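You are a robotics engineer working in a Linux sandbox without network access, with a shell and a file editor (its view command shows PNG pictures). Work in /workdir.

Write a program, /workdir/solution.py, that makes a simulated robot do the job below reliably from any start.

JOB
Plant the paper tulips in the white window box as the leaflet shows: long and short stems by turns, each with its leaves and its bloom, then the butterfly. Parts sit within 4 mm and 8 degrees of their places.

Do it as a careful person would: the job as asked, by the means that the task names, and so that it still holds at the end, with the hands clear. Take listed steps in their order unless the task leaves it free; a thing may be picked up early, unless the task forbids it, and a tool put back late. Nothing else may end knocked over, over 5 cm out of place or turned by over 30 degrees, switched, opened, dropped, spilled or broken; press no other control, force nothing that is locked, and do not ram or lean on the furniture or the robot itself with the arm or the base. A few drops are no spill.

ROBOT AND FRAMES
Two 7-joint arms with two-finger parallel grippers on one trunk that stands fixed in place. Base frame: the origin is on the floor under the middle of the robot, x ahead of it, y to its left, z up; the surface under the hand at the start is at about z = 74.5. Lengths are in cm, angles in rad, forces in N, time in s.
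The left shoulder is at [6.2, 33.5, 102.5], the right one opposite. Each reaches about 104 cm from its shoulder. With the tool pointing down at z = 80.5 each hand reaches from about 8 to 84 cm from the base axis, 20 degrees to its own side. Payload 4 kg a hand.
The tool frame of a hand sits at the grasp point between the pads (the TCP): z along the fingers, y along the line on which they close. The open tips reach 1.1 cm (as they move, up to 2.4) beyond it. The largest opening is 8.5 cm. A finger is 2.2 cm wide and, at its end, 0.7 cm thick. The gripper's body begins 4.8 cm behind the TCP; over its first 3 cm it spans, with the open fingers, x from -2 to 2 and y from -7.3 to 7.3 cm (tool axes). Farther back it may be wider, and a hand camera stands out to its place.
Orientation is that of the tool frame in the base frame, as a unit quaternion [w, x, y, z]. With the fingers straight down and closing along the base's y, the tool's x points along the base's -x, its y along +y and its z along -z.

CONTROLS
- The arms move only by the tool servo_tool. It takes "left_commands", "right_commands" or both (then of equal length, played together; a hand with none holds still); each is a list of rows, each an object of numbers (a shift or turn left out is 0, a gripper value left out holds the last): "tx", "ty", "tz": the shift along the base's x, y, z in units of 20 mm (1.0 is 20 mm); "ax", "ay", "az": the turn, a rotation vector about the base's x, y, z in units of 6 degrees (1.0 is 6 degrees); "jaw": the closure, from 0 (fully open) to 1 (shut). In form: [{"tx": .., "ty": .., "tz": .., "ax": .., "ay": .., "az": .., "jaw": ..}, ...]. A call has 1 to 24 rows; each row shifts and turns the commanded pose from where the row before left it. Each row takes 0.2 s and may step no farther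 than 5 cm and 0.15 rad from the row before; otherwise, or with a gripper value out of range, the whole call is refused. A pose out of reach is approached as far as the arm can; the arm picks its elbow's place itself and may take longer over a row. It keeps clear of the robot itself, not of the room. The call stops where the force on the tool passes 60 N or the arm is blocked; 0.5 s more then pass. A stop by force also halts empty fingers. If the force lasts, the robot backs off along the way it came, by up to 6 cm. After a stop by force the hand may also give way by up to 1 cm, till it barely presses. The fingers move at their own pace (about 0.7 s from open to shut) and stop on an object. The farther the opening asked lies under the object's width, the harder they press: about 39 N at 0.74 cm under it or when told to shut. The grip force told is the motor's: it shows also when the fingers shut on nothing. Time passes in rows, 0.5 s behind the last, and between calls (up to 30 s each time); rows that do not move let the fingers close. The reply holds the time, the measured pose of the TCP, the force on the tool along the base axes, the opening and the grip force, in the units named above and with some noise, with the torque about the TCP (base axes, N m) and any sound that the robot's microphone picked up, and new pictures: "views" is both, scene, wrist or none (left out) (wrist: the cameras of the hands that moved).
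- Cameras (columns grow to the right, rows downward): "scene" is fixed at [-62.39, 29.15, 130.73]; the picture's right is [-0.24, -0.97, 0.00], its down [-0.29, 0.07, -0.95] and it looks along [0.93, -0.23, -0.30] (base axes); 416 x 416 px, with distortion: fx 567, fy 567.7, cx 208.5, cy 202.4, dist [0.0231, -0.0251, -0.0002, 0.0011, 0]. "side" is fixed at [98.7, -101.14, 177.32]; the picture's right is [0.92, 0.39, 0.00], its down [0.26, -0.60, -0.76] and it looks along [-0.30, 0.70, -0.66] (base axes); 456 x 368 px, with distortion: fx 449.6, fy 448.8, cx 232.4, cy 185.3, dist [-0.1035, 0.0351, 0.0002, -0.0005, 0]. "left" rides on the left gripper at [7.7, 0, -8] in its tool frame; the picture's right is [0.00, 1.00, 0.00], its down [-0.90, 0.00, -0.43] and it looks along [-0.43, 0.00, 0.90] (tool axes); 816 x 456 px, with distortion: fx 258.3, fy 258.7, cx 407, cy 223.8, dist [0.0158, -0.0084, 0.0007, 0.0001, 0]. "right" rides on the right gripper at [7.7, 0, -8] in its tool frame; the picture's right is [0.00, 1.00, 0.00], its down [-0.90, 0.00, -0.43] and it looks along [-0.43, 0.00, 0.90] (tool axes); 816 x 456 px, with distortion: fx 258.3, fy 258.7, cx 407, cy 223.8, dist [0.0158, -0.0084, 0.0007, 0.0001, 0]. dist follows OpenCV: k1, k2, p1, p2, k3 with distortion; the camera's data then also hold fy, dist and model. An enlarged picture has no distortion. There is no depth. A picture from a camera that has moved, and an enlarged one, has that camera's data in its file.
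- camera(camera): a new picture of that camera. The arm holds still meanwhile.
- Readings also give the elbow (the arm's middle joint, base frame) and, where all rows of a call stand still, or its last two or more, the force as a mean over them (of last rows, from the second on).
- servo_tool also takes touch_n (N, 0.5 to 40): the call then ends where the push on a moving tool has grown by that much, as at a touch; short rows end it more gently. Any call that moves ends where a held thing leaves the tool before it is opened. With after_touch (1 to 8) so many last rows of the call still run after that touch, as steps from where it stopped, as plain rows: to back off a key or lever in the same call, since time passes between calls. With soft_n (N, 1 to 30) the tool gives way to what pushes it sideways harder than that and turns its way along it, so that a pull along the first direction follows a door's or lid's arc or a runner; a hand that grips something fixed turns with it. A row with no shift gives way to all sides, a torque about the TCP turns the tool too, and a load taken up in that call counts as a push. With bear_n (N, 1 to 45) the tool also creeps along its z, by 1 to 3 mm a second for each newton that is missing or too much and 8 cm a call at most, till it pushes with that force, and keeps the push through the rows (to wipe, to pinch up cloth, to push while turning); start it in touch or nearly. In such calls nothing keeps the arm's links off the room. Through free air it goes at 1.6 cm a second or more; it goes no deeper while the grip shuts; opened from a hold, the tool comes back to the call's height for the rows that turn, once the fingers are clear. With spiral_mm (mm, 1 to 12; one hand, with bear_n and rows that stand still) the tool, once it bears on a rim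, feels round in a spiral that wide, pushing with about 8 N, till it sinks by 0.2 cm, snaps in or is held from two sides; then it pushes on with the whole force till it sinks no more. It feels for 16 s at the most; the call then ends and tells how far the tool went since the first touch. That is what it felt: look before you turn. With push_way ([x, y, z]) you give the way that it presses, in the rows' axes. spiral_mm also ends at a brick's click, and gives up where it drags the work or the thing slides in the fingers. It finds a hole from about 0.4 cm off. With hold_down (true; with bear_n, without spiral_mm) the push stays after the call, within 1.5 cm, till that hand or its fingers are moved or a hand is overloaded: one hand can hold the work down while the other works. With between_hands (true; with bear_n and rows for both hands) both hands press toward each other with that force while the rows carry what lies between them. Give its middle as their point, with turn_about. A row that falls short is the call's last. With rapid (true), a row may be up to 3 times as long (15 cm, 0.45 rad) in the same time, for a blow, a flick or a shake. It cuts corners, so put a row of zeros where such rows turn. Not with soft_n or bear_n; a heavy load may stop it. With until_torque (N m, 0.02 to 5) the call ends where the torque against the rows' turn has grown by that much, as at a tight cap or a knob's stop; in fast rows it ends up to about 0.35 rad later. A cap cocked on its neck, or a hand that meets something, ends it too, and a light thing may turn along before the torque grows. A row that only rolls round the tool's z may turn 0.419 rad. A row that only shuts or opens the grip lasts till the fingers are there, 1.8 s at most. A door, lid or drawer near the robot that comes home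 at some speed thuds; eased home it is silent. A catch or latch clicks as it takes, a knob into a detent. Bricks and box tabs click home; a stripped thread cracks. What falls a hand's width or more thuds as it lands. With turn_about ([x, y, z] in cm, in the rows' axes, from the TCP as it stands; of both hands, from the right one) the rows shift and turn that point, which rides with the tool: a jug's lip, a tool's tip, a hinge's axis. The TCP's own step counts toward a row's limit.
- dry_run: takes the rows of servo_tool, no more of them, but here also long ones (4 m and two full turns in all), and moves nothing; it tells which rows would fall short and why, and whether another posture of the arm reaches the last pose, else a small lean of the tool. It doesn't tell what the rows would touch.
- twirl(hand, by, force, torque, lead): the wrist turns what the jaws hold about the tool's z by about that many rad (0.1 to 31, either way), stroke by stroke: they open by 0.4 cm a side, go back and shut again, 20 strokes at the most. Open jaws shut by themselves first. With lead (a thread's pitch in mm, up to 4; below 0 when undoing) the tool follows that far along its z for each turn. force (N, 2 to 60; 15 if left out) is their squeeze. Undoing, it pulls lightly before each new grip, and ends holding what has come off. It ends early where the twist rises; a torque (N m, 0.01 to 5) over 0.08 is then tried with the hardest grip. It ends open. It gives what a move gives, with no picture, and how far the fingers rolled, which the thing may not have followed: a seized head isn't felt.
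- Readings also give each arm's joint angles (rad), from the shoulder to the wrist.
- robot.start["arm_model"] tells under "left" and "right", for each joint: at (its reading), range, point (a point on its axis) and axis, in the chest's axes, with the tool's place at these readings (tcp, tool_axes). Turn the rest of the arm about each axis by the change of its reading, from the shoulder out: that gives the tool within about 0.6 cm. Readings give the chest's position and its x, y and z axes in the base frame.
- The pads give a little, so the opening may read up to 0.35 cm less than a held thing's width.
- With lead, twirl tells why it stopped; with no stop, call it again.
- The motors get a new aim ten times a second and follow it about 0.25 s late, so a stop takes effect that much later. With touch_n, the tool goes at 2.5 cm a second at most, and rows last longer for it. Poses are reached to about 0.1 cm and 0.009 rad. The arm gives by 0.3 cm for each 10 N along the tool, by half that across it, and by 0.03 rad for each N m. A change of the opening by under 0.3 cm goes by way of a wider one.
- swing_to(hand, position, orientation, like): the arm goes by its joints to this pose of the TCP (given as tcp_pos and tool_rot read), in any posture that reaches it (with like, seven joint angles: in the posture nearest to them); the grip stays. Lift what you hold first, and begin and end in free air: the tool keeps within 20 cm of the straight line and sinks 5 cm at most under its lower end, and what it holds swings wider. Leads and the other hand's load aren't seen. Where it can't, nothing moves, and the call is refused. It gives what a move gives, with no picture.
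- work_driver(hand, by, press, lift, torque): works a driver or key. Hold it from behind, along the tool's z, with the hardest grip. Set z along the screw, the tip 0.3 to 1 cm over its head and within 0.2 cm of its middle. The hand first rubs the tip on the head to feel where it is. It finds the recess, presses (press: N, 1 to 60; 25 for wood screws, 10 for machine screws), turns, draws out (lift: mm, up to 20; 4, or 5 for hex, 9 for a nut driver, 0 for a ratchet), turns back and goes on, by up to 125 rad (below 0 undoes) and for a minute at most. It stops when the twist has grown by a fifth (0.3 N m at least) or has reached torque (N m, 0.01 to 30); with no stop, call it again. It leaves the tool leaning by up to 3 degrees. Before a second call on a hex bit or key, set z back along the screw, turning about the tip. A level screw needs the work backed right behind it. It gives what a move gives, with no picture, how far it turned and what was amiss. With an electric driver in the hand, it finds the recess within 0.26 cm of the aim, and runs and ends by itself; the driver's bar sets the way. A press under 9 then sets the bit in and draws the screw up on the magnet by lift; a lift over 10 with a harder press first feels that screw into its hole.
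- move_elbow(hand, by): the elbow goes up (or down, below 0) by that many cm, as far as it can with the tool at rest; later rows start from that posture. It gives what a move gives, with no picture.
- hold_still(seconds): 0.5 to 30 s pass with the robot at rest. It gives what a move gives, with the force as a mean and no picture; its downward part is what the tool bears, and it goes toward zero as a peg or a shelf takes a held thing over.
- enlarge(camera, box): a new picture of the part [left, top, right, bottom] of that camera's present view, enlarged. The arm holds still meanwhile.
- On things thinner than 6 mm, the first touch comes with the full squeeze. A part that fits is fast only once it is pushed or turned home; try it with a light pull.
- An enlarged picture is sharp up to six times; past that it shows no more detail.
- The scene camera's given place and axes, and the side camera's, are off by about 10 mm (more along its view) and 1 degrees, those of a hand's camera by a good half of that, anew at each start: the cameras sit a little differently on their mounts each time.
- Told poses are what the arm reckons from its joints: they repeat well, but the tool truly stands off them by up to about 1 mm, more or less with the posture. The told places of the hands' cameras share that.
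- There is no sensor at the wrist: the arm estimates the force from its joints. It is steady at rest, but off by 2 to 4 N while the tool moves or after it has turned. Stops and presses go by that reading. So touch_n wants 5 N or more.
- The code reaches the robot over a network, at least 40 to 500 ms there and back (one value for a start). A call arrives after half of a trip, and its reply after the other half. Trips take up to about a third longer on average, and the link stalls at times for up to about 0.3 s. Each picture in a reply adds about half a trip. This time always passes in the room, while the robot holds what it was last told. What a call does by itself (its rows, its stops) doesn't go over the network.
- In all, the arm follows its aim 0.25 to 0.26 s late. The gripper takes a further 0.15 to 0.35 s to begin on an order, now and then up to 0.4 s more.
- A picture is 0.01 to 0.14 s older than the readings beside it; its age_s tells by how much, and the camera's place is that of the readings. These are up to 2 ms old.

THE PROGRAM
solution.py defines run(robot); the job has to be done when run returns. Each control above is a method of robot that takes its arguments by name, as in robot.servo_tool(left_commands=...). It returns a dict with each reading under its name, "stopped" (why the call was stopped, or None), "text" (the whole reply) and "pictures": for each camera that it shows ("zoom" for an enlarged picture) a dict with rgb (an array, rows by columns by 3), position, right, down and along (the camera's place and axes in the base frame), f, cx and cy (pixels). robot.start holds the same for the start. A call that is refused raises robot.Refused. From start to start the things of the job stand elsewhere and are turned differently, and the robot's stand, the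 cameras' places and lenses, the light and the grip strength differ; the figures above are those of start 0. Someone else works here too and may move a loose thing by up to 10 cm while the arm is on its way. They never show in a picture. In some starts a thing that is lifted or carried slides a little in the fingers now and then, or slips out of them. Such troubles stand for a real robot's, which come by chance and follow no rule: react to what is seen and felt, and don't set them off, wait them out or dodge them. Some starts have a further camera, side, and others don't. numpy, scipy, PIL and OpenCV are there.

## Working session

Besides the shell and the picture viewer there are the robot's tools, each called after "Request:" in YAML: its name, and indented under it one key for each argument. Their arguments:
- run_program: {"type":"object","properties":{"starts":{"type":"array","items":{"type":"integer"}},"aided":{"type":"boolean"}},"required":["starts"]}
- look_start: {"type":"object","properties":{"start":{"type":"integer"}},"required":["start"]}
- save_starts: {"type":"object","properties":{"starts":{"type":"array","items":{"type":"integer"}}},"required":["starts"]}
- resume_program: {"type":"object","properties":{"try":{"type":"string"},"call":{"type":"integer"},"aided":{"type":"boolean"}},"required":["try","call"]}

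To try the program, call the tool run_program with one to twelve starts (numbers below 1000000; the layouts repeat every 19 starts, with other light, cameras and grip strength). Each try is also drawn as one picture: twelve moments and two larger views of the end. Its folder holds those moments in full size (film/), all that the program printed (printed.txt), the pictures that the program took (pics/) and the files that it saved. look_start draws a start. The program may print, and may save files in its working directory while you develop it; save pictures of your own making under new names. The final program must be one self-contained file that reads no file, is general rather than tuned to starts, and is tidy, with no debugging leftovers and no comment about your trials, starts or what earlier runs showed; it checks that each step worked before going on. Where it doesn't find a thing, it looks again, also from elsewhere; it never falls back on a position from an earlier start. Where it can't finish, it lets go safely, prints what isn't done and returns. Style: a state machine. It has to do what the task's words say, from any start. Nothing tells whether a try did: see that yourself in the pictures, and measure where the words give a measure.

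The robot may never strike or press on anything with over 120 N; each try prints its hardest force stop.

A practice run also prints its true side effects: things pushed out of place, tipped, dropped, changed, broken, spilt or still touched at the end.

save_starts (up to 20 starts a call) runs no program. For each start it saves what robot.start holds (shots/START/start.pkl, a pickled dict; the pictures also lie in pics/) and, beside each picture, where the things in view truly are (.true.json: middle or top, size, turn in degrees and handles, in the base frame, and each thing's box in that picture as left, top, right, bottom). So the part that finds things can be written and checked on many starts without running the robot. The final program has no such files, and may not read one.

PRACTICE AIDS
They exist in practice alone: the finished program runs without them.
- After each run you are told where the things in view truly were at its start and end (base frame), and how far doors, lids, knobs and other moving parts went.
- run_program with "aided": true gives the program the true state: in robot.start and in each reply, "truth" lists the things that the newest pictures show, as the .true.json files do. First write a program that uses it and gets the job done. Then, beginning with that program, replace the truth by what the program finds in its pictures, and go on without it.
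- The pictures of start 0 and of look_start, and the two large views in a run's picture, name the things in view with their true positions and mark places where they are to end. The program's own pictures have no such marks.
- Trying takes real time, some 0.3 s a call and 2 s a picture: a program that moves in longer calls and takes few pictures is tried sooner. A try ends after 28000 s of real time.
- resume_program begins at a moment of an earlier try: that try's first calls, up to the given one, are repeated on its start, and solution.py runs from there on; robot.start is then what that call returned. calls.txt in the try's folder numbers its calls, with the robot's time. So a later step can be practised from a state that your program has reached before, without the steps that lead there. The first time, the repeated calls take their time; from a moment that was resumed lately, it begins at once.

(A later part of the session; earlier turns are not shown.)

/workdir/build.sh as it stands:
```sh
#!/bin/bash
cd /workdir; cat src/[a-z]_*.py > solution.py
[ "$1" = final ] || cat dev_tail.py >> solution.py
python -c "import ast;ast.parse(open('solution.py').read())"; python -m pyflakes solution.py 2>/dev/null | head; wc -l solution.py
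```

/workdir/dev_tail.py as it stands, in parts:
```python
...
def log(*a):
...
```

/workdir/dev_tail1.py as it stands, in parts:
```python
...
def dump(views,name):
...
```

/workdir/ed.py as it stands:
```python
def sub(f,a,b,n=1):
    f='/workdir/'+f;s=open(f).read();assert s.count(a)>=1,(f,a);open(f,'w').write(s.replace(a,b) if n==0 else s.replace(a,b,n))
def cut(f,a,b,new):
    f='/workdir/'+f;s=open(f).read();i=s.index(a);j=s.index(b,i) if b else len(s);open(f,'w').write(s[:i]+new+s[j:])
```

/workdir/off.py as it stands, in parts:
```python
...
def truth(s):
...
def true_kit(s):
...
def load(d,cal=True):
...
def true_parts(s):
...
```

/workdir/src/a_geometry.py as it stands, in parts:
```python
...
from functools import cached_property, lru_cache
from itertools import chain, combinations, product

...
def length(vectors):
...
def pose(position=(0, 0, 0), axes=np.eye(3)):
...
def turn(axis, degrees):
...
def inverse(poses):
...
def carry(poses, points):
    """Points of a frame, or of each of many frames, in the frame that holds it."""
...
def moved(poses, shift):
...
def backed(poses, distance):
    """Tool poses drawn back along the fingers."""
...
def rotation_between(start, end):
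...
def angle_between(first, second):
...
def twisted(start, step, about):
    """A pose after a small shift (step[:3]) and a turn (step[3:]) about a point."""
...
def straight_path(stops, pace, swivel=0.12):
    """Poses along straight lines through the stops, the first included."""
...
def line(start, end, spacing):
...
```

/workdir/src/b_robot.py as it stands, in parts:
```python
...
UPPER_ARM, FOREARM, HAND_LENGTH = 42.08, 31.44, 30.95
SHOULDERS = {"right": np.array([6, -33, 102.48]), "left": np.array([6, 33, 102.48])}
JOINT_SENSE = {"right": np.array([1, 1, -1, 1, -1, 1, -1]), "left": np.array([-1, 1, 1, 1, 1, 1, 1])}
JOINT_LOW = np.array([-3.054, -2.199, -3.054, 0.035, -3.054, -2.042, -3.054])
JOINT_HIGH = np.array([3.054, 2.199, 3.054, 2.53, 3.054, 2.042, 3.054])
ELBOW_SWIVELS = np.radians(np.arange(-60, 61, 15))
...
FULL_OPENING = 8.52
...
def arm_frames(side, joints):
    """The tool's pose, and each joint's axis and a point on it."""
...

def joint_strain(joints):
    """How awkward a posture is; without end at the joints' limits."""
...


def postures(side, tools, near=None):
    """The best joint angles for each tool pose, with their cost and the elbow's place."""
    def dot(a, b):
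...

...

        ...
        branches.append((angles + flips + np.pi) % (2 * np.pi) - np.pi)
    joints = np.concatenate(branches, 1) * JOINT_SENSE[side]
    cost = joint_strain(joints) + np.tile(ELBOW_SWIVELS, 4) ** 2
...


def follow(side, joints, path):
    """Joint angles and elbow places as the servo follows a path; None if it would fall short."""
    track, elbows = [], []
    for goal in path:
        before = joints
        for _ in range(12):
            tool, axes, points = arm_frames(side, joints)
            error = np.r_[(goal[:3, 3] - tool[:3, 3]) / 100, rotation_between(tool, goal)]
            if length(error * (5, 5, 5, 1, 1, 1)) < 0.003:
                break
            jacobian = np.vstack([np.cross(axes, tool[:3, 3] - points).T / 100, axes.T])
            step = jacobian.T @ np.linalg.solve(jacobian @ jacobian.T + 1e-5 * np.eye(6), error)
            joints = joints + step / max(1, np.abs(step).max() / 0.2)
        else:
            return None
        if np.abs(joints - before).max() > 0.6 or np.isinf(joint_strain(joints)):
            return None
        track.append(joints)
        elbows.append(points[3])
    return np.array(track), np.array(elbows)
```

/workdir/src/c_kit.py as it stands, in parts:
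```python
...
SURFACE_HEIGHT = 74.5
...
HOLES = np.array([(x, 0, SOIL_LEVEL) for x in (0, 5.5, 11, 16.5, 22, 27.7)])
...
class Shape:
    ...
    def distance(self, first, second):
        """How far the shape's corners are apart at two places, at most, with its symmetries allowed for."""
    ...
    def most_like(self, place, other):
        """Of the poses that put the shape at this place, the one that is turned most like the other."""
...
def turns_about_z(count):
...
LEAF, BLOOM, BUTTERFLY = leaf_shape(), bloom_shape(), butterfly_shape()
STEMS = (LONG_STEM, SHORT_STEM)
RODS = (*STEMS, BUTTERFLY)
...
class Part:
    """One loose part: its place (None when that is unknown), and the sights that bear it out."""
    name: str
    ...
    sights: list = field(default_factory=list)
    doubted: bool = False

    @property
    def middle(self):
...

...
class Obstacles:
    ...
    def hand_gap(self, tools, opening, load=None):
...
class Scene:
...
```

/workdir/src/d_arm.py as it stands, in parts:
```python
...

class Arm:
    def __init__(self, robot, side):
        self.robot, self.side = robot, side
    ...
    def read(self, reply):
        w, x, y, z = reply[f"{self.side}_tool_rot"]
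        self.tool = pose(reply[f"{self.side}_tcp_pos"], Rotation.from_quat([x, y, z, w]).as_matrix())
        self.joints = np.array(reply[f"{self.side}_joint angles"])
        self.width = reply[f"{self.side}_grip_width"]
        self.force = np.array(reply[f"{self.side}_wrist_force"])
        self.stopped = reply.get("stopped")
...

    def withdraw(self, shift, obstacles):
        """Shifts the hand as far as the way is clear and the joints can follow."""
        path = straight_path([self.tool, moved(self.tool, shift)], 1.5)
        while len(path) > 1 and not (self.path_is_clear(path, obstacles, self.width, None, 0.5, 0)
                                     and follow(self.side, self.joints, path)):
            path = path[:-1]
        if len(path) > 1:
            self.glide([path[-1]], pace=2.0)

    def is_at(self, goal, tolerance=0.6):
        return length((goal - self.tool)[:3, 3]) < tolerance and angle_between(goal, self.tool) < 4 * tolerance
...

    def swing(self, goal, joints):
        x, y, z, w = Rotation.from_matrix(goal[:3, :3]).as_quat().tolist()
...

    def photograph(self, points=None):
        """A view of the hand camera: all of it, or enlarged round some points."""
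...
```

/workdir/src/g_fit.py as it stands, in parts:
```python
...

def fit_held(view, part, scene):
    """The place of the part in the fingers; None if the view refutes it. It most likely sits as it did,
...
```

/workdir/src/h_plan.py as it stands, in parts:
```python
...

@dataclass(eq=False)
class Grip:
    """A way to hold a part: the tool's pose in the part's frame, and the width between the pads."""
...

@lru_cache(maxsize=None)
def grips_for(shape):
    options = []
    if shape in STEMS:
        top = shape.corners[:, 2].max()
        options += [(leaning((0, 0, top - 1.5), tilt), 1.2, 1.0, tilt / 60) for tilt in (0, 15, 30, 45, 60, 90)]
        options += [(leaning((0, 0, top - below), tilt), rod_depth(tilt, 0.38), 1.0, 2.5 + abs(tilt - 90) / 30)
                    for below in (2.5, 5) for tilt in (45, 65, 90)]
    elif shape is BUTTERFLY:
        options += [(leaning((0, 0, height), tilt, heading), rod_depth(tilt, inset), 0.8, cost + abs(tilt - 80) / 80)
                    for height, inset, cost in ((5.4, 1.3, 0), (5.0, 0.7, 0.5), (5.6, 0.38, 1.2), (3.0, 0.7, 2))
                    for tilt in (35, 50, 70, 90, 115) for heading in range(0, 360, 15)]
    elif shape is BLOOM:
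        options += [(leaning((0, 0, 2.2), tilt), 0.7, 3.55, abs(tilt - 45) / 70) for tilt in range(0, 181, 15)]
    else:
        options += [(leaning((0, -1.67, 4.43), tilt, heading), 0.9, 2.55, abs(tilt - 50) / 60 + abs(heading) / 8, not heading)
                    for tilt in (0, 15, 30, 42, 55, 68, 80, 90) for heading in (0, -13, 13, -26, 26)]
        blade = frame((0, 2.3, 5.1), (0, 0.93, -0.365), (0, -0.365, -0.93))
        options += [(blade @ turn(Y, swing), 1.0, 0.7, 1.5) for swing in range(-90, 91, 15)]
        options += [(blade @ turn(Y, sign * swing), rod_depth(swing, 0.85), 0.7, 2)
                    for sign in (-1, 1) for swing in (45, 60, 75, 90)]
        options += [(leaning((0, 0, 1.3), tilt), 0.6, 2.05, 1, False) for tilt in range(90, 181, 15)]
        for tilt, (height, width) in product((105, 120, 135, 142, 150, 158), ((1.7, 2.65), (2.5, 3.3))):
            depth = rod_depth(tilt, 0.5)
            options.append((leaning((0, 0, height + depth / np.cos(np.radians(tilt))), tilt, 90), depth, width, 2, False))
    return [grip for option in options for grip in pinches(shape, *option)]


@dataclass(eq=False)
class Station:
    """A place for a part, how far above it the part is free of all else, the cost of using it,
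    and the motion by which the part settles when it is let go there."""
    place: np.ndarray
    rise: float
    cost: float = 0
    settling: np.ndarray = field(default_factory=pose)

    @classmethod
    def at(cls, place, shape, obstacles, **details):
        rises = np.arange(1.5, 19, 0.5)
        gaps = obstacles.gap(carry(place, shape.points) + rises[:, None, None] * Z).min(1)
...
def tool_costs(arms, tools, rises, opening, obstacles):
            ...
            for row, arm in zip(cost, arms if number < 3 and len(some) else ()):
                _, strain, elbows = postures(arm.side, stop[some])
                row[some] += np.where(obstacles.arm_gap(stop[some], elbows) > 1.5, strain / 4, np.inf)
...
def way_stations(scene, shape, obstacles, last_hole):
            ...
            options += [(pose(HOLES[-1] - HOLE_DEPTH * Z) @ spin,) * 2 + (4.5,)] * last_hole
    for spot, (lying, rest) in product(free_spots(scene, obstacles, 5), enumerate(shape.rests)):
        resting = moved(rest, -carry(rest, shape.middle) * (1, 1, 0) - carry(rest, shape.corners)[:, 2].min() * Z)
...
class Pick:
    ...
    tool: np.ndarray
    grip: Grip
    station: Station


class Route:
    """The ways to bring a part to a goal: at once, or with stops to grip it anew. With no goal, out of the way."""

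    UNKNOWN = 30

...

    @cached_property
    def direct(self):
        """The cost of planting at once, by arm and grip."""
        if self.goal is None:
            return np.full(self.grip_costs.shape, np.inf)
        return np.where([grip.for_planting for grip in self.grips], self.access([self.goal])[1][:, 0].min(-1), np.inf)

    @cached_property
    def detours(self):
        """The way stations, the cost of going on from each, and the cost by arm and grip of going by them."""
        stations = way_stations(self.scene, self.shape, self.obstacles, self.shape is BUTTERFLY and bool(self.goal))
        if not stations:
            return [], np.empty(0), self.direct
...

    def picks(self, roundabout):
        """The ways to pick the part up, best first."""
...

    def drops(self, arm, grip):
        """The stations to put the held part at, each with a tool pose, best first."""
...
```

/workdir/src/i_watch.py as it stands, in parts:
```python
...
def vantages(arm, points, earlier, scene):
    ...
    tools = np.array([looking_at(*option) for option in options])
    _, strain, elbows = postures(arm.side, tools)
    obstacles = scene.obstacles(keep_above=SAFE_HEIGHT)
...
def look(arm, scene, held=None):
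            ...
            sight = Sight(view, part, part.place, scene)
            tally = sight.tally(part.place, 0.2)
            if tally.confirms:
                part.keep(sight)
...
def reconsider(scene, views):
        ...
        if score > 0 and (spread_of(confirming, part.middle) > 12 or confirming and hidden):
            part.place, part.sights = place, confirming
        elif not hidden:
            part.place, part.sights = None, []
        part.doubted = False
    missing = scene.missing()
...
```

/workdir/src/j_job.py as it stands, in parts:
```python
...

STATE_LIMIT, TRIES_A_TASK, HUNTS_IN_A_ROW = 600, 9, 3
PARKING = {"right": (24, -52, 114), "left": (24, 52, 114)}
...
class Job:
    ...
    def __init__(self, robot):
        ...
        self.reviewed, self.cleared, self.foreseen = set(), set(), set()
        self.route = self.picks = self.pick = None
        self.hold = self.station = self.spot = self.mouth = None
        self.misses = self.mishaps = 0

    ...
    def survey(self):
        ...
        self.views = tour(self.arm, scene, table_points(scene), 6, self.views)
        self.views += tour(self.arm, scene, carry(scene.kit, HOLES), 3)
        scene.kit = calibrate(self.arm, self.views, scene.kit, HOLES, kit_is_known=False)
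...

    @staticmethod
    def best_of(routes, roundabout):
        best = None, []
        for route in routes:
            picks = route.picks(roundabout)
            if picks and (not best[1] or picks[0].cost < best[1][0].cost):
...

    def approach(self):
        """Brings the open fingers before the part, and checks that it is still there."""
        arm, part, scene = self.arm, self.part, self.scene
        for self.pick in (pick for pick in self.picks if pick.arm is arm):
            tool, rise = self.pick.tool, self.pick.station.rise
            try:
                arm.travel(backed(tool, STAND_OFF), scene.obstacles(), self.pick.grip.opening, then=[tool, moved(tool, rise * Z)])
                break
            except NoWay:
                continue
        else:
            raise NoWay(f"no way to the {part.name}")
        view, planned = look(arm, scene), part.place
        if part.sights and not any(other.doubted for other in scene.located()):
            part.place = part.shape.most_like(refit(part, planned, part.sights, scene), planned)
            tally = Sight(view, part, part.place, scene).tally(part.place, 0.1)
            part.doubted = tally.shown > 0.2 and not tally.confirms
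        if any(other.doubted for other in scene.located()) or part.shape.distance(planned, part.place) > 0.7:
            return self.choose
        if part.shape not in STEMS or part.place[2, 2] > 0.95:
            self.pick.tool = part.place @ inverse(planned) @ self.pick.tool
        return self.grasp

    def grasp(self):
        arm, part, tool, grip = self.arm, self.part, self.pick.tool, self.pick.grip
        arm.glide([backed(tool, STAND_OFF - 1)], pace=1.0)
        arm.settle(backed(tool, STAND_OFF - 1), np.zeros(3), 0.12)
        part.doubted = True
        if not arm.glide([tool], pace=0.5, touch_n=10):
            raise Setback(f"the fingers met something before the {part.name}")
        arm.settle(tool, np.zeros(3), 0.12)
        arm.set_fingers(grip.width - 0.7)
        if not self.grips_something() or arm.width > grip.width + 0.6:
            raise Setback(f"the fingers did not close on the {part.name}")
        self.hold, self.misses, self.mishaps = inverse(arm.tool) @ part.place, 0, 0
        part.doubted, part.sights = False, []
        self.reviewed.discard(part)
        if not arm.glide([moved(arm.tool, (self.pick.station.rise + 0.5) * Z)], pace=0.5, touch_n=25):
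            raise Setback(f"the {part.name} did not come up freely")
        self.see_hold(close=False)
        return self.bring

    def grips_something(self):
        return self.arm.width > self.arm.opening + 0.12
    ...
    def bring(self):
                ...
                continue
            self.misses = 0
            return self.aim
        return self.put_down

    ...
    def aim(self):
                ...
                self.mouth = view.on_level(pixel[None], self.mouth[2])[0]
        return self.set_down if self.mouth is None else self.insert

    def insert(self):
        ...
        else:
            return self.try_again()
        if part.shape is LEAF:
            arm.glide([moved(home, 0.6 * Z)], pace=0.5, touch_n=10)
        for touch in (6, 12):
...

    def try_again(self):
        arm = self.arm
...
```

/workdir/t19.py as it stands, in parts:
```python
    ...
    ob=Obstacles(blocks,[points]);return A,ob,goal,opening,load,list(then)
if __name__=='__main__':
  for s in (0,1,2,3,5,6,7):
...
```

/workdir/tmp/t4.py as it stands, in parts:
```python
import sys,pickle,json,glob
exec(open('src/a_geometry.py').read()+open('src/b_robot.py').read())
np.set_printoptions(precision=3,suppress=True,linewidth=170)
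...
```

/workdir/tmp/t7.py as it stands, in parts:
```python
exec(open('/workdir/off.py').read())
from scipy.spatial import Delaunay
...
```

```bash
cd /workdir; cp -r src src_v1; cat > e1.py <<'E'
from ed import *
sub('src/a_geometry.py',"from itertools import","from heapq import heappop, heappush\nfrom itertools import")
# postures: every branch, and a lenient follow
cut('src/b_robot.py','def joint_strain','def postures','''def joint_room(joints):
    return np.minimum(joints - JOINT_LOW, JOINT_HIGH - joints)


def joint_strain(joints):
    """How awkward a posture is."""
    near_limit = (np.maximum(0.45 - joint_room(joints), 0) ** 2).sum(-1)
    return 8 * near_limit + (joints ** 2 * (0.12, 0, 0.12, 0, 0.1, 0, 0.06)).sum(-1)


''')
sub('src/b_robot.py','''def postures(side, tools, near=None):
    """The best joint angles for each tool pose, with their cost and the elbow's place."""''','''def all_postures(side, tools):
    """Joint angles, their cost and the elbow's place, by tool pose, branch of the solution and swivel of the elbow."""''')
cut('src/b_robot.py','    joints = np.concatenate(branches, 1)','def follow','''    joints = np.stack(branches, 1) * JOINT_SENSE[side]
    cost = np.where(joint_room(joints).min(-1) > 0.1, joint_strain(joints) + ELBOW_SWIVELS ** 2, np.inf)
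    by_other_arm = wrist[:, 0, 1] * np.sign(SHOULDERS[side][1]) < -62
    cost[(span[:, 0] > UPPER_ARM + FOREARM - 0.3) | (wrist[:, 0, 0] < 12) | by_other_arm] = np.inf
    return joints, cost, elbow + SHOULDERS[side]


def best_postures(side, tools):
    """The cost of the best posture for each tool pose, and its elbow's place."""
    _, cost, elbows = all_postures(side, tools)
    return cost.min((1, 2)), elbows[np.arange(len(tools)), cost.min(1).argmin(1)]


''')
cut('src/b_robot.py','def follow',None,'''def follow(side, joints, path):
    """Joint angles and elbow places as the servo follows a path, as far as it can."""
    track, elbows = [], []
    least_room = np.minimum(joint_room(joints) - 0.03, 0.06)
    joints = np.maximum(joints, JOINT_LOW + (0, 0, 0, 0.15, 0, 0, 0))
    for goal in path:
        before = joints
        for _ in range(12):
            tool, axes, points = arm_frames(side, joints)
            error = np.r_[(goal[:3, 3] - tool[:3, 3]) / 100, rotation_between(tool, goal)]
            if length(error * (5, 5, 5, 1, 1, 1)) < (0.003 if track else 0.02):
                break
            jacobian = np.vstack([np.cross(axes, tool[:3, 3] - points).T / 100, axes.T])
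            step = jacobian.T @ np.linalg.solve(jacobian @ jacobian.T + 1e-5 * np.eye(6), error)
            joints = joints + step / max(1, np.abs(step).max() / 0.2)
        else:
            break
        if np.abs(joints - before).max() > 0.6 or (joint_room(joints) < least_room).any():
            break
        track.append(joints)
        elbows.append(points[3])
    return np.reshape(track, (-1, 7)), np.reshape(elbows, (-1, 3))
''')
sub('src/h_plan.py',"_, strain, elbows = postures(arm.side, stop[some])","strain, elbows = best_postures(arm.side, stop[some])")
sub('src/i_watch.py',"_, strain, elbows = postures(arm.side, tools)","strain, elbows = best_postures(arm.side, tools)")
sub('src/d_arm.py','''class Arm:
''','''@lru_cache(maxsize=None)
def roomy_postures(side):
    """Postures with the hand high over the table."""
    toward = np.sign(SHOULDERS[side][1])
    spots = ((44, 22 * toward, 118), (60, 5 * toward, 122), (46, -4 * toward, 120))
    tools = [hand_pose(spot, 0, tilt) @ spin for spot in spots for tilt in (0, 40, 80) for spin in turns_about_z(4)]
    joints, cost, _ = all_postures(side, np.array(tools))
    upright = len(ELBOW_SWIVELS) // 2
    return joints[:, :2, upright][np.isfinite(cost[:, :2, upright])]


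class Trip:
    """The ways to a tool pose. The servo leads the hand out of the clutter and into it;
    in the open, the servo or a swing of the joints carries it over."""

    STEP, TOP = 1.3, SURFACE_HEIGHT + 42
    MOVES = np.array([move for move in product((-1, 0, 1), (-1, 0, 1), (0, 1)) if any(move)])

    def __init__(self, arm, obstacles, opening, load=None):
        self.arm, self.side, self.obstacles, self.opening, self.load = arm, arm.side, obstacles, opening, load
        self.swings = {}

    def gaps(self, tools):
        return self.obstacles.hand_gap(tools, self.opening, self.load)

    def is_clear(self, path, margin, growth=0.15):
        """Whether the hand keeps the margin, or near the ends as much as it has there."""
        gaps = self.gaps(path)
        come = np.r_[0, np.cumsum(length(np.diff(path[:, :3, 3], axis=0)) + angle_between(path[1:], path[:-1]) / 5)]
        needed = np.minimum(gaps[0] + growth * come, max(gaps[-1], 0.5) + growth * (come[-1] - come)) - 0.3
        return (gaps >= np.minimum(needed, margin)).all()

    def way_up(self, tool):
        """Tool poses in small steps from this one up into the open, or as high as a way is found."""
        queue, seen, best = [(0, 0, [(0, 0, 0)], self.gaps(tool[None])[0])], {(0, 0, 0)}, [(0, 0, 0)]
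        while queue and len(seen) < 2500 and tool[2, 3] + self.STEP * best[-1][2] < self.TOP:
            _, cost, trail, widest = heappop(queue)
            best = trail if trail[-1][2] > best[-1][2] else best
            cells = [cell for cell in map(tuple, trail[-1] + self.MOVES) if cell not in seen]
            if cells:
                seen.update(cells)
                tools = moved(np.tile(tool, (len(cells), 1, 1)), self.STEP * np.array(cells))
                for cell, gap, strain in zip(cells, self.gaps(tools), best_postures(self.side, tools)[0]):
                    if gap >= min(widest - 0.25, 1.2) and np.isfinite(strain):
                        total = cost + length(np.subtract(cell, trail[-1])) + max(2.5 - gap, 0) + strain / 2
                        heappush(queue, (total - 4 * cell[2], total, trail + [cell], max(widest, gap)))
        return moved(np.tile(tool, (len(best), 1, 1)), self.STEP * np.array(best))

    def track(self, joints, path):
        """The joint angles along a path, as far as the servo follows it with the arm clear of the room."""
        track, elbows = follow(self.side, joints, path)
        clear = self.obstacles.arm_gap(path[:len(track)], elbows) > 1 if len(track) else []
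        return track[:np.argmin([*clear, False])]

    def goal_postures(self, onward):
        """Joint angles at the start of a path from which the servo can follow it, the nearest and easiest first."""
        found = []
        for guide in {len(onward) // 2, 0}:
            joints, cost, _ = (values[0] for values in all_postures(self.side, onward[guide][None]))
            cost = cost + 0.15 * ((joints - self.arm.joints) ** 2).sum(-1)
            for branch, swivel in enumerate(cost.argmin(1)):
                if np.isfinite(cost[branch, swivel]):
                    back = self.track(joints[branch, swivel], onward[guide::-1])
                    if len(back) > guide and len(self.track(back[-1], onward)) == len(onward):
                        found.append((cost[branch, swivel], back[-1]))
        found = [joints for _, joints in sorted(found, key=lambda entry: entry[0])]
        return [joints for i, joints in enumerate(found) if all(length(joints - other) > 1 for other in found[:i])][:3]

    def can_swing(self, first, last):
        key = (*first, *last)
        if key not in self.swings:
            frames = [arm_frames(self.side, joints) for joints in line(first, last, 0.06)]
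            arc, elbows = np.array([tool for tool, _, _ in frames]), np.array([points[3] for _, _, points in frames])
            before_trunk = min(arc[:, 0, 3].min(), backed(arc, HAND_LENGTH)[:, 0, 3].min()) > 14
            self.swings[key] = before_trunk and self.obstacles.arm_gap(arc, elbows).min() > 1 and self.is_clear(arc, 2.5, 0.3)
        return self.swings[key]

    def can_servo(self, leave, arrive, onward, with_ease):
        across = straight_path([leave[-1], arrive[-1]], 1.5)
        if not self.is_clear(across, 1.5):
            return False
        path = np.vstack([leave, across, arrive[::-1], onward])
        track = self.track(self.arm.joints, path)
        if len(track) < len(path) or not with_ease:
            return len(track) == len(path)
        joints, (strain, elbow) = track[-len(onward)], best_postures(self.side, onward[:1])
        return length(arm_frames(self.side, joints)[2][3] - elbow[0]) < 18 and joint_strain(joints) < strain[0] + 1

    def ways(self, goal, then):
        """The ways, lowest first: the poses to leave by, the postures to swing through, and the poses to arrive by."""
        def up_to(way, height):
            return way[:np.searchsorted(way[:, 2, 3], height - 0.1) + 1]

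        start, onward = self.arm.tool, straight_path([goal, *then], 2.0)
        if self.can_servo(start[None], goal[None], onward, with_ease=True):
            yield start[None], [], goal[None]
        ends = self.goal_postures(onward)
        if not ends:
            return
        out, into = self.way_up(start), self.way_up(goal)
        firsts = np.vstack([self.arm.joints, self.track(self.arm.joints, out)[1:]])
        lasts = [np.vstack([end, self.track(end, into)[1:]]) for end in ends]
        heights = np.minimum(max(start[2, 3], goal[2, 3]) + np.array([0, 4, 9, 15, 22, 40]), self.TOP)
        levels = [(up_to(out[:len(firsts)], height), up_to(into, height)) for height in np.unique(heights)]
        for leave, arrive in levels[:3]:
            if self.can_servo(leave, arrive, onward, with_ease=True):
                yield leave, [], arrive
        for number, (leave, arrive) in enumerate(levels):
            if number >= 3 and self.can_servo(leave, arrive, onward, with_ease=True):
                yield leave, [], arrive
            for last in lasts:
                if len(last) >= len(arrive) and self.can_swing(firsts[len(leave) - 1], last[len(arrive) - 1]):
                    yield leave, [firsts[len(leave) - 1], last[len(arrive) - 1]], arrive
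        for leave, arrive in levels:
            if self.can_servo(leave, arrive, onward, with_ease=False):
                yield leave, [], arrive
        for count, last in product((1, 2), lasts):
            chains = ([firsts[-1], *stops, last[-1]] for stops in product(roomy_postures(self.side), repeat=count))
            for postures in sorted(chains, key=lambda postures: length(np.diff(postures, axis=0)).sum())[:300]:
                if all(self.can_swing(*pair) for pair in zip(postures, postures[1:])):
                    yield out[:len(firsts)], postures, into[:len(last)]


def corners_of(path):
    """The poses of a path without those that it runs straight through."""
    steps = np.diff(path[:, :3, 3], axis=0)
    return [tool for tool, bend in zip(path, [1, *length(np.diff(steps, axis=0)), 1]) if bend > 0.01]


class Arm:
''')
cut('src/d_arm.py','    def withdraw','    def is_at','''    def withdraw(self, shift, obstacles):
        """Shifts the hand as far as the way is clear and the joints can follow."""
        trip, path = Trip(self, obstacles, self.width), straight_path([self.tool, moved(self.tool, shift)], 1.5)
        path = path[:len(follow(self.side, self.joints, path)[0])]
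        while len(path) > 1 and not trip.is_clear(path, 0.5, 0):
            path = path[:-1]
        if len(path) > 1:
            self.glide([path[-1]], pace=2.0)

''')
cut('src/d_arm.py','    def swing(','    def photograph','''    def swing(self, postures):
        """Goes by the joints through the postures, in short stretches; False if that is refused or stopped."""
        for first, last in zip(postures, postures[1:]):
            for joints in np.linspace(first, last, int(np.abs(last - first)[:6].max() / 1.2) + 2)[1:]:
                tool = arm_frames(self.side, joints)[0]
                x, y, z, w = Rotation.from_matrix(tool[:3, :3]).as_quat().tolist()
                try:
                    self.read(self.robot.swing_to(hand=self.side, position=tool[:3, 3].tolist(),
                                                  orientation=[w, x, y, z], like=joints.tolist()))
                except self.robot.Refused:
                    return False
                if self.stopped or np.abs(self.joints - joints).max() > 0.5:
                    return False
        return True

    def travel(self, goal, obstacles, opening=None, load=None, then=()):
        """Goes to the goal by a clear way, in a posture that can go on through the poses in then."""
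        self.parked = False
        for failures in range(6):
            trip = Trip(self, obstacles, max(opening or 0, self.width), load)
            ways = list(islice(trip.ways(goal, then), failures // 2 + 1))
            if not ways:
                break
            leave, postures, arrive = ways[-1]
            out, into = corners_of(leave)[1:], corners_of(arrive[::-1])
            if not postures:
                self.glide(out + into, opening=opening)
            elif self.glide(out) and self.swing(postures):
                self.glide(into, opening=opening)
            if self.stopped:
                raise Setback(f"stopped on the way ({self.stopped})")
            if self.is_at(goal):
                return
        raise NoWay("no clear way")

''')
sub('src/a_geometry.py',"chain, combinations, product","chain, combinations, islice, product")
E
python e1.py; grep -n 'postures(' src/*.py | grep -v 'def ' | cut -c1-140
```

```text
src/b_robot.py:115:    _, cost, elbows = all_postures(side, tools)
src/d_arm.py:24:    joints, cost, _ = all_postures(side, np.array(tools))
src/d_arm.py:60:                for cell, gap, strain in zip(cells, self.gaps(tools), best_postures(self.side, tools)[0]):
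src/d_arm.py:76:            joints, cost, _ = (values[0] for values in all_postures(self.side, onward[guide][None]))
src/d_arm.py:103:        joints, (strain, elbow) = track[-len(onward)], best_postures(self.side, onward[:1])
src/d_arm.py:114:        ends = self.goal_postures(onward)
src/d_arm.py:135:            chains = ([firsts[-1], *stops, last[-1]] for stops in product(roomy_postures(self.side), repeat=count))
src/h_plan.py:93:                strain, elbows = best_postures(arm.side, stop[some])
src/i_watch.py:28:    strain, elbows = best_postures(arm.side, tools)
```

```bash
cd /workdir; cat > e2.py <<'E'
from ed import *
# grips for a leaf pair that lies flat
cut('src/h_plan.py','        options += [(leaning((0, 0, 1.3), tilt), 0.6, 2.05','    return [grip for option','''        options += [(blade @ pose(-outward * Z) @ turn(Y, sign * swing), rod_depth(swing, 0.6), 0.7, 2.5 + outward, False)
                    for sign in (-1, 1) for swing in (105, 120, 135, 150) for outward in (0, 0.5, 1.0)]
        options += [(leaning((0, 0, 1.3), tilt), 0.6, 2.05, 1, False) for tilt in range(90, 181, 15)]
''')
sub('src/h_plan.py',"product(free_spots(scene, obstacles, 5), enumerate(shape.rests))","product(free_spots(scene, obstacles, 3 if shape in RODS else 5), enumerate(shape.rests[:2]))")
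cut('src/h_plan.py','    @cached_property\n    def direct','    @cached_property\n    def detours','''    @cached_property
    def plantings(self):
        """The tool poses that plant the part, by grip and symmetry, and each arm's cost for them."""
        tools, cost = self.access([self.goal])
        return tools[0], np.where(np.c_[[grip.for_planting for grip in self.grips]], cost[:, 0], np.inf)

    @property
    def direct(self):
        """The cost of planting at once, by arm and grip."""
        return np.full(self.grip_costs.shape, np.inf) if self.goal is None else self.plantings[1].min(-1)

''')
cut('src/h_plan.py','    def picks(','    def drops(','''    def picks(self, roundabout, failed):
        """Different ways to pick the part up, best first. Those like the failed ones cost more."""
        station = Station.at(self.part.place, self.shape, self.obstacles)
        tools, cost = (values.squeeze(axis) for values, axis in zip(self.access([station]), (0, 1)))
        onward = np.full(cost.shape, np.inf)
        if self.goal:
            turning = angle_between(tools[:, :, None], self.plantings[0][:, None]) / 300
            onward = (self.plantings[1][:, :, None] + turning).min(-1)
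        if roundabout and np.isfinite(cost).any():
            onward = np.minimum(onward, self.detours[2][..., None] + 0.6)
        total, picks = cost + self.grip_costs[..., None] + onward, []
        for pick in failed:
            total += 5 * pick.resembles(self.arms, tools)
        while len(picks) < 8 and np.isfinite(total).any():
            a, g, s = np.unravel_index(total.argmin(), total.shape)
            picks.append(Pick(total[a, g, s], self.arms[a], tools[g, s], self.grips[g], station))
            total[picks[-1].resembles(self.arms, tools)] = np.inf
        return picks

''')
sub('src/h_plan.py','''    grip: Grip
    station: Station
''','''    grip: Grip
    station: Station

    def resembles(self, arms, tools):
        """Which of these arms at these tool poses would make much the same pick."""
        alike = (angle_between(tools, self.tool) < 20) & (length(tools[..., :3, 3] - self.tool[:3, 3]) < 2)
        return np.array([alike & (arm is self.arm) for arm in arms])
''')
sub('src/j_job.py','''    @staticmethod
    def best_of(routes, roundabout):''','''    def best_of(self, routes, roundabout):''')
sub('src/j_job.py',"route.picks(roundabout)","route.picks(roundabout, self.failed)")
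sub('src/j_job.py',"        self.route = self.picks = self.pick = None\n","        self.route = self.picks = self.pick = None\n        self.failed = []\n")
sub('src/j_job.py',"STATE_LIMIT, TRIES_A_TASK, HUNTS_IN_A_ROW = 600, 9, 3","STATE_LIMIT, TRIES_A_TASK, HUNTS_IN_A_ROW = 700, 14, 3")
sub('src/j_job.py',"tour(self.arm, scene, carry(scene.kit, HOLES), 3)","tour(self.arm, scene, carry(scene.kit, HOLES), 6)")
cut('src/j_job.py','    def approach','    def grips_something','''    def approach(self):
        """Brings the open fingers before the part."""
        arm = self.arm
        for self.pick in (pick for pick in self.picks if pick.arm is arm and pick.cost < self.picks[0].cost + 4):
            tool, rise = self.pick.tool, self.pick.station.rise
            try:
                arm.travel(backed(tool, STAND_OFF), self.scene.obstacles(), self.pick.grip.opening, then=[tool, moved(tool, rise * Z)])
                return self.verify
            except NoWay:
                self.failed.append(self.pick)
        raise NoWay(f"no way to the {self.part.name}")

    def verify(self):
        """Checks that the part and its neighbours are still in their places, and trims the pick."""
        part, scene, planned = self.part, self.scene, self.part.place
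        view = look(self.arm, scene)
        if part.sights and not part.doubted:
            part.place = part.shape.most_like(refit(part, planned, part.sights, scene), planned)
            tally = Sight(view, part, part.place, scene).tally(part.place, 0.1 + part.leeway)
            part.doubted = tally.shown > 0.2 and not tally.confirms
        if any(other.doubted for other in scene.located()) or part.shape.distance(planned, part.place) > 0.7:
            return self.choose
        if part.shape not in STEMS or part.place[2, 2] > 0.95:
            self.pick.tool = part.place @ inverse(planned) @ self.pick.tool
        return self.grasp

    def grasp(self):
        arm, part, tool, grip = self.arm, self.part, self.pick.tool, self.pick.grip
        self.failed.append(self.pick)
        arm.glide([backed(tool, STAND_OFF - 1)], pace=1.0)
        arm.settle(backed(tool, STAND_OFF - 1), np.zeros(3), 0.12)
        part.doubted = True
        if not arm.glide([tool], pace=0.5, touch_n=10):
            raise Setback(f"the fingers met something before the {part.name}")
        arm.settle(tool, np.zeros(3), 0.12)
        arm.set_fingers(grip.width - 0.7)
        if not self.grips_something() or arm.width > grip.width + 0.6:
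            raise Setback(f"the fingers did not close on the {part.name}")
        if part.shape not in RODS and part.place[2, 2] > 0.99:
            part.place = fit_gripped(arm.photograph(part.points), part, self.scene)
        self.hold, self.misses, self.mishaps = inverse(arm.tool) @ part.place, 0, 0
        part.doubted, part.sights, part.leeway = False, [], 0
        self.reviewed.discard(part)
        return self.lift

    def lift(self):
        if not self.arm.glide([moved(self.arm.tool, (self.pick.station.rise + 0.5) * Z)], pace=0.5, touch_n=25):
            raise Setback(f"the {self.part.name} did not come up freely")
        self.see_hold(close=False)
        return self.bring

''')
sub('src/c_kit.py','''    """One loose part: its place (None when that is unknown), and the sights that bear it out."""''','''    """One loose part: its place (None when that is unknown), the sights that bear it out,
    and the leeway that it is given after it was doubted for nothing."""''')
sub('src/c_kit.py',"    doubted: bool = False\n","    doubted: bool = False\n    leeway: float = 0\n")
sub('src/i_watch.py',"            tally = sight.tally(part.place, 0.2)\n","            tally = sight.tally(part.place, 0.2 + part.leeway)\n")
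sub('src/i_watch.py',"            part.place, part.sights = place, confirming\n","            part.leeway = part.leeway + 0.1 if part.shape.distance(place, part.place) < 0.4 else 0\n            part.place, part.sights = place, confirming\n")
sub('src/i_watch.py',"            part.place, part.sights = None, []\n","            part.place, part.sights, part.leeway = None, [], 0\n        else:\n            part.leeway += 0.1\n")
cut('src/g_fit.py','def fit_held','# ----','''HELD_REACHES = (0.8, 0.6, 0.4, 0.3, 0.2, 0.15, 0.15)


def fit_gripped(view, part, scene):
    """The place of an upright part that has been gripped and not yet lifted."""
    sight = Sight(view, part, part.place, scene)
    place = fit_place([sight], Guess(part.place, pose(part.middle), (0.2, 0.2, 0.15, 0.5, 0.5, 4)), HELD_REACHES)
    return place if sight.tally(place).confirms else part.place


def fit_held(view, part, scene):
    """The place of the part in the fingers; None if the view refutes it. It most likely sits as it did,
    else it has slid a little, else it has sagged and swung about the pads."""
    sight, pads = Sight(view, part, part.place, scene), backed(view.tool, -1.3)
    starts = [twisted(part.place, np.r_[-sag * Z, np.radians(swing) * pads[:3, 1]], pads[:3, 3])
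              for sag, swing in product((0, 0.8, 1.8), (0, -10, 10, -25, 25, -45, 45))]
    cases = [(1, (0.1, 0.15, 0.1, 1.5, 1.5, 1.5), starts[:1]), (0.93, (0.25, 0.25, 0.25, 5, 5, 5), starts[:3]),
             (0.82, (1, 0.15, 1, 3, 20, 3), starts)]
    fits = []
    for odds, spread, some in cases:
        for start in some:
            place = fit_place([sight], Guess(part.place, pads, spread), HELD_REACHES, start)
            _, _, offsets, blur, _ = sight.edges(place, 0.3)
            fits.append((odds * (np.exp(-(offsets / (1.5 * blur)) ** 2) - 0.3).sum(), place))
    best = max(fits, key=lambda fit: fit[0])[1]
    return best if sight.tally(best).confirms else None if sight.tally(part.place, 0.2).refutes else part.place


''')
sub('src/j_job.py','''            self.misses = 0
            return self.aim
        return self.put_down''','''            if station is not origin and self.pick in self.failed:
                self.failed.remove(self.pick)
            self.misses = 0
            return self.aim
        return self.put_down''')
sub('src/h_plan.py',"@dataclass\nclass Pick","@dataclass(eq=False)\nclass Pick")
cut('src/j_job.py','        if part.shape is LEAF:\n            arm.glide([moved(home, 0.6','    def try_again','''        return self.push_home

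    def push_home(self):
        """Takes the part down to its place. One that jams is held more lightly, so that it can right itself."""
        arm, part, home = self.arm, self.part, self.spot @ inverse(self.hold)
        entered = arm.tool[2, 3]
        if part.shape not in RODS:
            arm.glide([moved(home, 0.6 * Z)], pace=0.5, touch_n=10)
        for touch in (6, 12, 12):
            arm.sink(home[2, 3] + 0.5, 0.3, touch)
            arm.sink(home[2, 3] - (0.05 if part.shape is LEAF else 0.8), 0.15, touch)
            if arm.tool[2, 3] < home[2, 3] + 0.3:
                return self.release
            if part.shape is LEAF and touch > 6 and arm.opening < arm.width - 0.4:
                arm.set_fingers(arm.width - 0.1)
        threaded = part.shape is LEAF or part.shape in RODS and arm.tool[2, 3] < entered - 0.6
        return self.release if threaded else self.try_again

''')
sub('src/j_job.py',"            return self.try_again()\n","            return self.try_again\n")
E
python e2.py; ./build.sh; cat > ksim.py <<'E'
"""Kinematic stand-in: the real planner and state machine, perfect perception."""
exec(open('/workdir/off.py').read())
import traceback
def world(s):
    out=[]
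    for p in true_parts(s):
        t=p.t
        if p.place is None:
            R=turn(Z,t['yaw']+180)@(turn(X,-t['tilt']) if p.shape is BUTTERFLY else turn(Y,t['tilt']))
            p.place=moved(R,np.array(t['centre'])-carry(R,(p.shape.corners.min(0)+p.shape.corners.max(0))/2))
        out.append(p)
    return out
class Refused(Exception): pass
class Fake:
    Refused=Refused
    def __init__(s,n):
        s.start=pickle.load(open(f'/workdir/shots/{n%19}/start.pkl','rb'));s.t=0;s.held=None;s.swings=0;s.log=[]
        s.j={h:np.array(s.start[h+'_joint angles']) for h in SHOULDERS};s.w={h:8.52 for h in SHOULDERS}
        s.cmd={h:arm_frames(h,s.j[h])[0] for h in SHOULDERS};s.start=s.reply();s.min=(9,);s.truth={};s.carry=[]
    def reply(s,stopped=None):
        R={'stopped':stopped}
        for h in SHOULDERS:
            T=arm_frames(h,s.j[h])[0];x,y,z,w=Rotation.from_matrix(T[:3,:3]).as_quat()
            R.update({h+'_tool_rot':[w,x,y,z],h+'_tcp_pos':T[:3,3],h+'_joint angles':s.j[h],h+'_grip_width':s.w[h],h+'_wrist_force':[0,0,0]})
        return R
    def check(s,h,tools):
        if JOB.scene.kit is None or not s.truth: return
        tools=np.array(tools);free=STATE[0] not in('grasp','lift','insert','push_home','set_down','release','try_again','put_down','nudge')
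        S=Scene();S.kit=JOB.scene.kit
        for p,q in zip(S.parts,JOB.scene.parts): p.place=None if (s.held and q is s.held[0]) or (not free and q is JOB.part) else s.truth.get(q)
        g=S.obstacles().hand_gap(tools,s.w[h],carry(s.held[1],s.held[0].shape.points) if s.held and free else None).min()
        if g<s.min[0]: s.min=(round(g,2),STATE[0],JOB.route and JOB.part.name)
        if s.held:
            s.truth[s.held[0]]=tools[-1]@s.held[1]
            if free: s.carry+=list(carry(inverse(S.kit),carry(tools@s.held[1],[s.held[0].shape.middle])[:,0]))
    def servo_tool(s,left_commands=None,right_commands=None,touch_n=None):
        h='left' if left_commands else 'right';tools=[];stopped=None
        for r in left_commands or right_commands:
            s.t+=0.2;g=lambda k:r.get(k,0);T=s.cmd[h];step=np.r_[2*g('tx'),2*g('ty'),2*g('tz'),np.radians(6)*np.array([g('ax'),g('ay'),g('az')])]
            assert length(step[:3])<=5 and length(step[3:])<=.15
            if 'jaw' in r:
                w=(1-r['jaw'])*FULL_OPENING
                if STATE[0]=='grasp': s.held=(JOB.part,inverse(T)@s.truth[JOB.part]);w=JOB.pick.grip.width
                elif s.held:
                    s.truth[s.held[0]]=(JOB.station.settling if JOB.station else np.eye(4))@T@s.held[1];s.held=None
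                s.w[h]=w
            T=twisted(T,step,T[:3,3])
            if touch_n and s.held and STATE[0] in('push_home','set_down') and step[2]<0 and (T@s.held[1])[2,3]<JOB.spot[2,3]-.01:
                T=moved(T,(JOB.spot[2,3]-(T@s.held[1])[2,3])*Z);stopped='touch'
            for G in straight_path([s.cmd[h],T],1.5)[1:]:
                j=s.j[h].copy()
                for _ in range(25):
                    tool,axes,points=arm_frames(h,j);e=np.r_[(G[:3,3]-tool[:3,3])/100,rotation_between(tool,G)]
                    if length(e*(5,5,5,1,1,1))<.0003: break
                    J=np.vstack([np.cross(axes,tool[:3,3]-points).T/100,axes.T]);d=J.T@np.linalg.solve(J@J.T+1e-5*np.eye(6),e)
                    j=np.clip(j+d/max(1,np.abs(d).max()/.2),JOINT_LOW,JOINT_HIGH)
                s.j[h]=j;tools.append(arm_frames(h,j)[0])
            s.cmd[h]=T
            if stopped: break
        if length(tools[-1][:3,3]-s.cmd[h][:3,3])>.5: s.log.append('short in '+STATE[0])
        s.cmd[h]=tools[-1];s.t+=.8;s.check(h,tools);return s.reply(stopped)
    def swing_to(s,hand,position,orientation,like):
        tools=np.array([arm_frames(hand,j)[0] for j in np.linspace(s.j[hand],like,25)]);p=tools[:,:3,3]
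        if p[:,2].min()<min(p[0,2],p[-1,2])-5: s.log.append('refused');raise Refused('sinks')
        s.j[hand]=np.array(like);s.cmd[hand]=tools[-1];s.t+=3;s.swings+=1;s.check(hand,tools);return s.reply()
class FakeView:
    def __init__(s,arm): s.tool,s.opening=arm.tool,arm.width
Arm.photograph=lambda s,points=None:FakeView(s)
def find_kit(v): return true_kit(N)
def calibrate(arm,views,kit,holes,kit_is_known): arm.calibrated=True;return kit
def look(arm,scene,held=None):
    for p in scene.located(): p.sights=[1]
    return FakeView(arm)
def reconsider(scene,views):
    if not RB.truth:
        W=world(N)
        for p in scene.parts:
            q=next(q for q in W if q.shape is p.shape and q.colour==p.colour);W.remove(q);RB.truth[p]=q.place
        SETUP(JOB,RB)
    for p in scene.parts: p.place,p.doubted,p.sights=RB.truth[p],False,[1]
def refit(part,place,sights,scene): return RB.truth[part]
def fit_held(view,part,scene): return RB.truth[part]@twisted(np.eye(4),RNG.normal(size=6)*(.05,.05,.05,.01,.01,.01),part.shape.core)
def fit_gripped(view,part,scene): return RB.truth[part]
def hole_pixel(*a): return None
class Sight:
    def __init__(s,*a): pass
    def tally(s,*a): return Tally(9,0,1)
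STATE=[''];OUT=[];NW=[]
def kp(J,p): return carry(inverse(J.scene.kit),p).round().astype(int)
def desc(J,T):
    z=J.scene.kit[:3,:3].T@T[:3,2];return 't%d a%d'%(np.degrees(np.arccos(np.clip(-z[2],-1,1))),np.degrees(np.arctan2(z[1],z[0])))
_tr=Arm.travel
def travel(self,goal,obstacles,opening=None,load=None,then=()):
    st=(0,self.side,self.tool,self.joints,self.width,goal,obstacles.solids.blocks,obstacles.points,opening,load,then)
    try: _tr(self,goal,obstacles,opening,load,then)
    except NoWay: OUT.append('  NOWAY%d %s'%(len(NW),STATE[0]));NW.append(st);raise
Arm.travel=travel
def wrap(name):
    f=getattr(Job,name)
    def g(J):
        STATE[0]=name;nx=f(J)
        if name=='grasp':
            k=J.pick;J.npick+=1
            if k.cost>3 or VERB: OUT.append('  pick %s%s %s c%.1f w%.1f %s%s'%(J.part.name,kp(J,J.part.middle),k.arm.side[0],k.cost,k.grip.width,desc(J,k.tool),'' if J.route.goal else ' CLEAR'))
        if name=='bring' and J.station is not J.route.goal: OUT.append('    -> %s%s up%.1f %s'%('ORIGIN' if J.station is J.pick.station else '',kp(J,J.spot[:3,3]),J.spot[2,2],desc(J,J.spot@inverse(J.hold))))
        return nx
    g.__name__=name;setattr(Job,name,g)
for _n in 'clear_hands find_box survey inspect hunt choose take_arm approach verify grasp lift bring aim insert push_home try_again set_down put_down release recover finish nudge'.split():
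    if hasattr(Job,_n): wrap(_n)
VERB=False
def simulate(n,setup=lambda J,R:None,seed=0,tag=''):
    global N,RB,JOB,SETUP,RNG
    N,SETUP,RNG=n,setup,np.random.default_rng(seed);OUT.clear();NW.clear();t0=time.process_time();RB=Fake(n);JOB=Job(RB);JOB.npick=0
    import io,contextlib;buf=io.StringIO()
    with contextlib.redirect_stdout(buf):
        try: JOB.run()
        except Exception: print(traceback.format_exc()[-900:])
    c=np.array(RB.carry).reshape(-1,3);off=((c[:,0]<-24)|(c[:,1]<-23)&(c[:,0]<53)).mean() if len(c) else 0
    txt=buf.getvalue().strip().split('\n');ok='planted' in txt[-1]
    pickle.dump(NW,open(f'/workdir/tmp/nw{n}{tag}.pkl','wb'))
    head='%s L%d%s picks %d t %d swings %d gap %s carry n %d z %.0f/%.0f off %.2f cpu %d %s'%('OK ' if ok else 'BAD',n,tag,JOB.npick,RB.t,RB.swings,RB.min,len(c),c[:,2].mean() if len(c) else 0,c[:,2].max(initial=0),off,time.process_time()-t0,dict(Counter(RB.log)) or '')
    return ok,head,OUT[:24]+txt[:-1][:6]+([] if ok else txt[-1:])
if __name__=='__main__':
    for n in map(int,sys.argv[1:]):
        ok,h,o=simulate(n);print(h);print('\n'.join(o),flush=True)
E
export OMP_NUM_THREADS=1; (timeout 560 python ksim.py 0 13 > tmp/k0.txt 2>&1 &  timeout 560 python ksim.py 2 8 > tmp/k1.txt 2>&1; wait); cat tmp/k0.txt tmp/k1.txt
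```

```text
2244 solution.py
OK  L0 picks 20 t 746 swings 32 gap (np.float64(0.54), 'grasp', 'butterfly') carry n 968 z 25/73 off 0.00 cpu 96 
  pick leaf pair[34 -9  3] r c6.3 w2.5 t0 a0
    -> [ 10 -10   0] up1.0 t0 a155
  pick leaf pair[40 16  3] r c7.1 w2.5 t55 a73
    -> [46 -7  0] up1.0 t54 a69
  pick leaf pair[48  5  3] r c7.0 w0.7 t36 a64
    -> [46 -8  0] up1.0 t36 a84
  pick butterfly[-18  10   1] l c14.6 w0.8 t20 a-52
    -> [-14 -17   0] up1.0 t69 a-59
BAD L13 picks 18 t 693 swings 36 gap (np.float64(-0.05), 'grasp', 'butterfly') carry n 935 z 29/80 off 0.02 cpu 69 
  pick leaf pair[44 17  3] r c7.3 w0.7 t62 a62
    -> [46 -7  0] up1.0 t62 a74
  pick butterfly[-15   1   3] r c19.4 w0.8 t24 a-49
    -> [40 -7  1] up0.1 t20 a-10
  pick butterfly[ 34 -11   1] r c8.0 w0.8 t33 a31
    -> [-14 -16   0] up1.0 t50 a-30
choose: no way to fetch a leaf pair
Not done: leaf pair at hole 5
OK  L2 picks 17 t 686 swings 38 gap (np.float64(0.62), 'release', 'red bloom') carry n 790 z 27/70 off 0.02 cpu 43 
  pick butterfly[-21  14   1] l c13.6 w0.8 t15 a12
    -> [-14 -17   0] up1.0 t70 a-59
OK  L8 picks 21 t 765 swings 35 gap (np.float64(0.28), 'approach', 'leaf pair') carry n 1059 z 31/96 off 0.06 cpu 106 
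  pick leaf pair[24  7  3] r c7.0 w0.7 t21 a-2
    -> [ 34 -17   0] up1.0 t21 a26
  pick leaf pair[47 -1  3] r c6.9 w0.7 t62 a30
    -> [ 34 -17   0] up1.0 t62 a38
  pick leaf pair[ 54 -19  -1] r c17.9 w0.7 t29 a34
    -> [ 32 -20   2] up0.1 t50 a67
  pick leaf pair[ 34 -18   1] r c7.4 w0.7 t5 a45
    -> [ 34 -17   0] up1.0 t89 a56
  pick butterfly[  2 -20   1] r c8.9 w0.8 t9 a-81
    -> [-14  -6   0] up1.0 t70 a150
```

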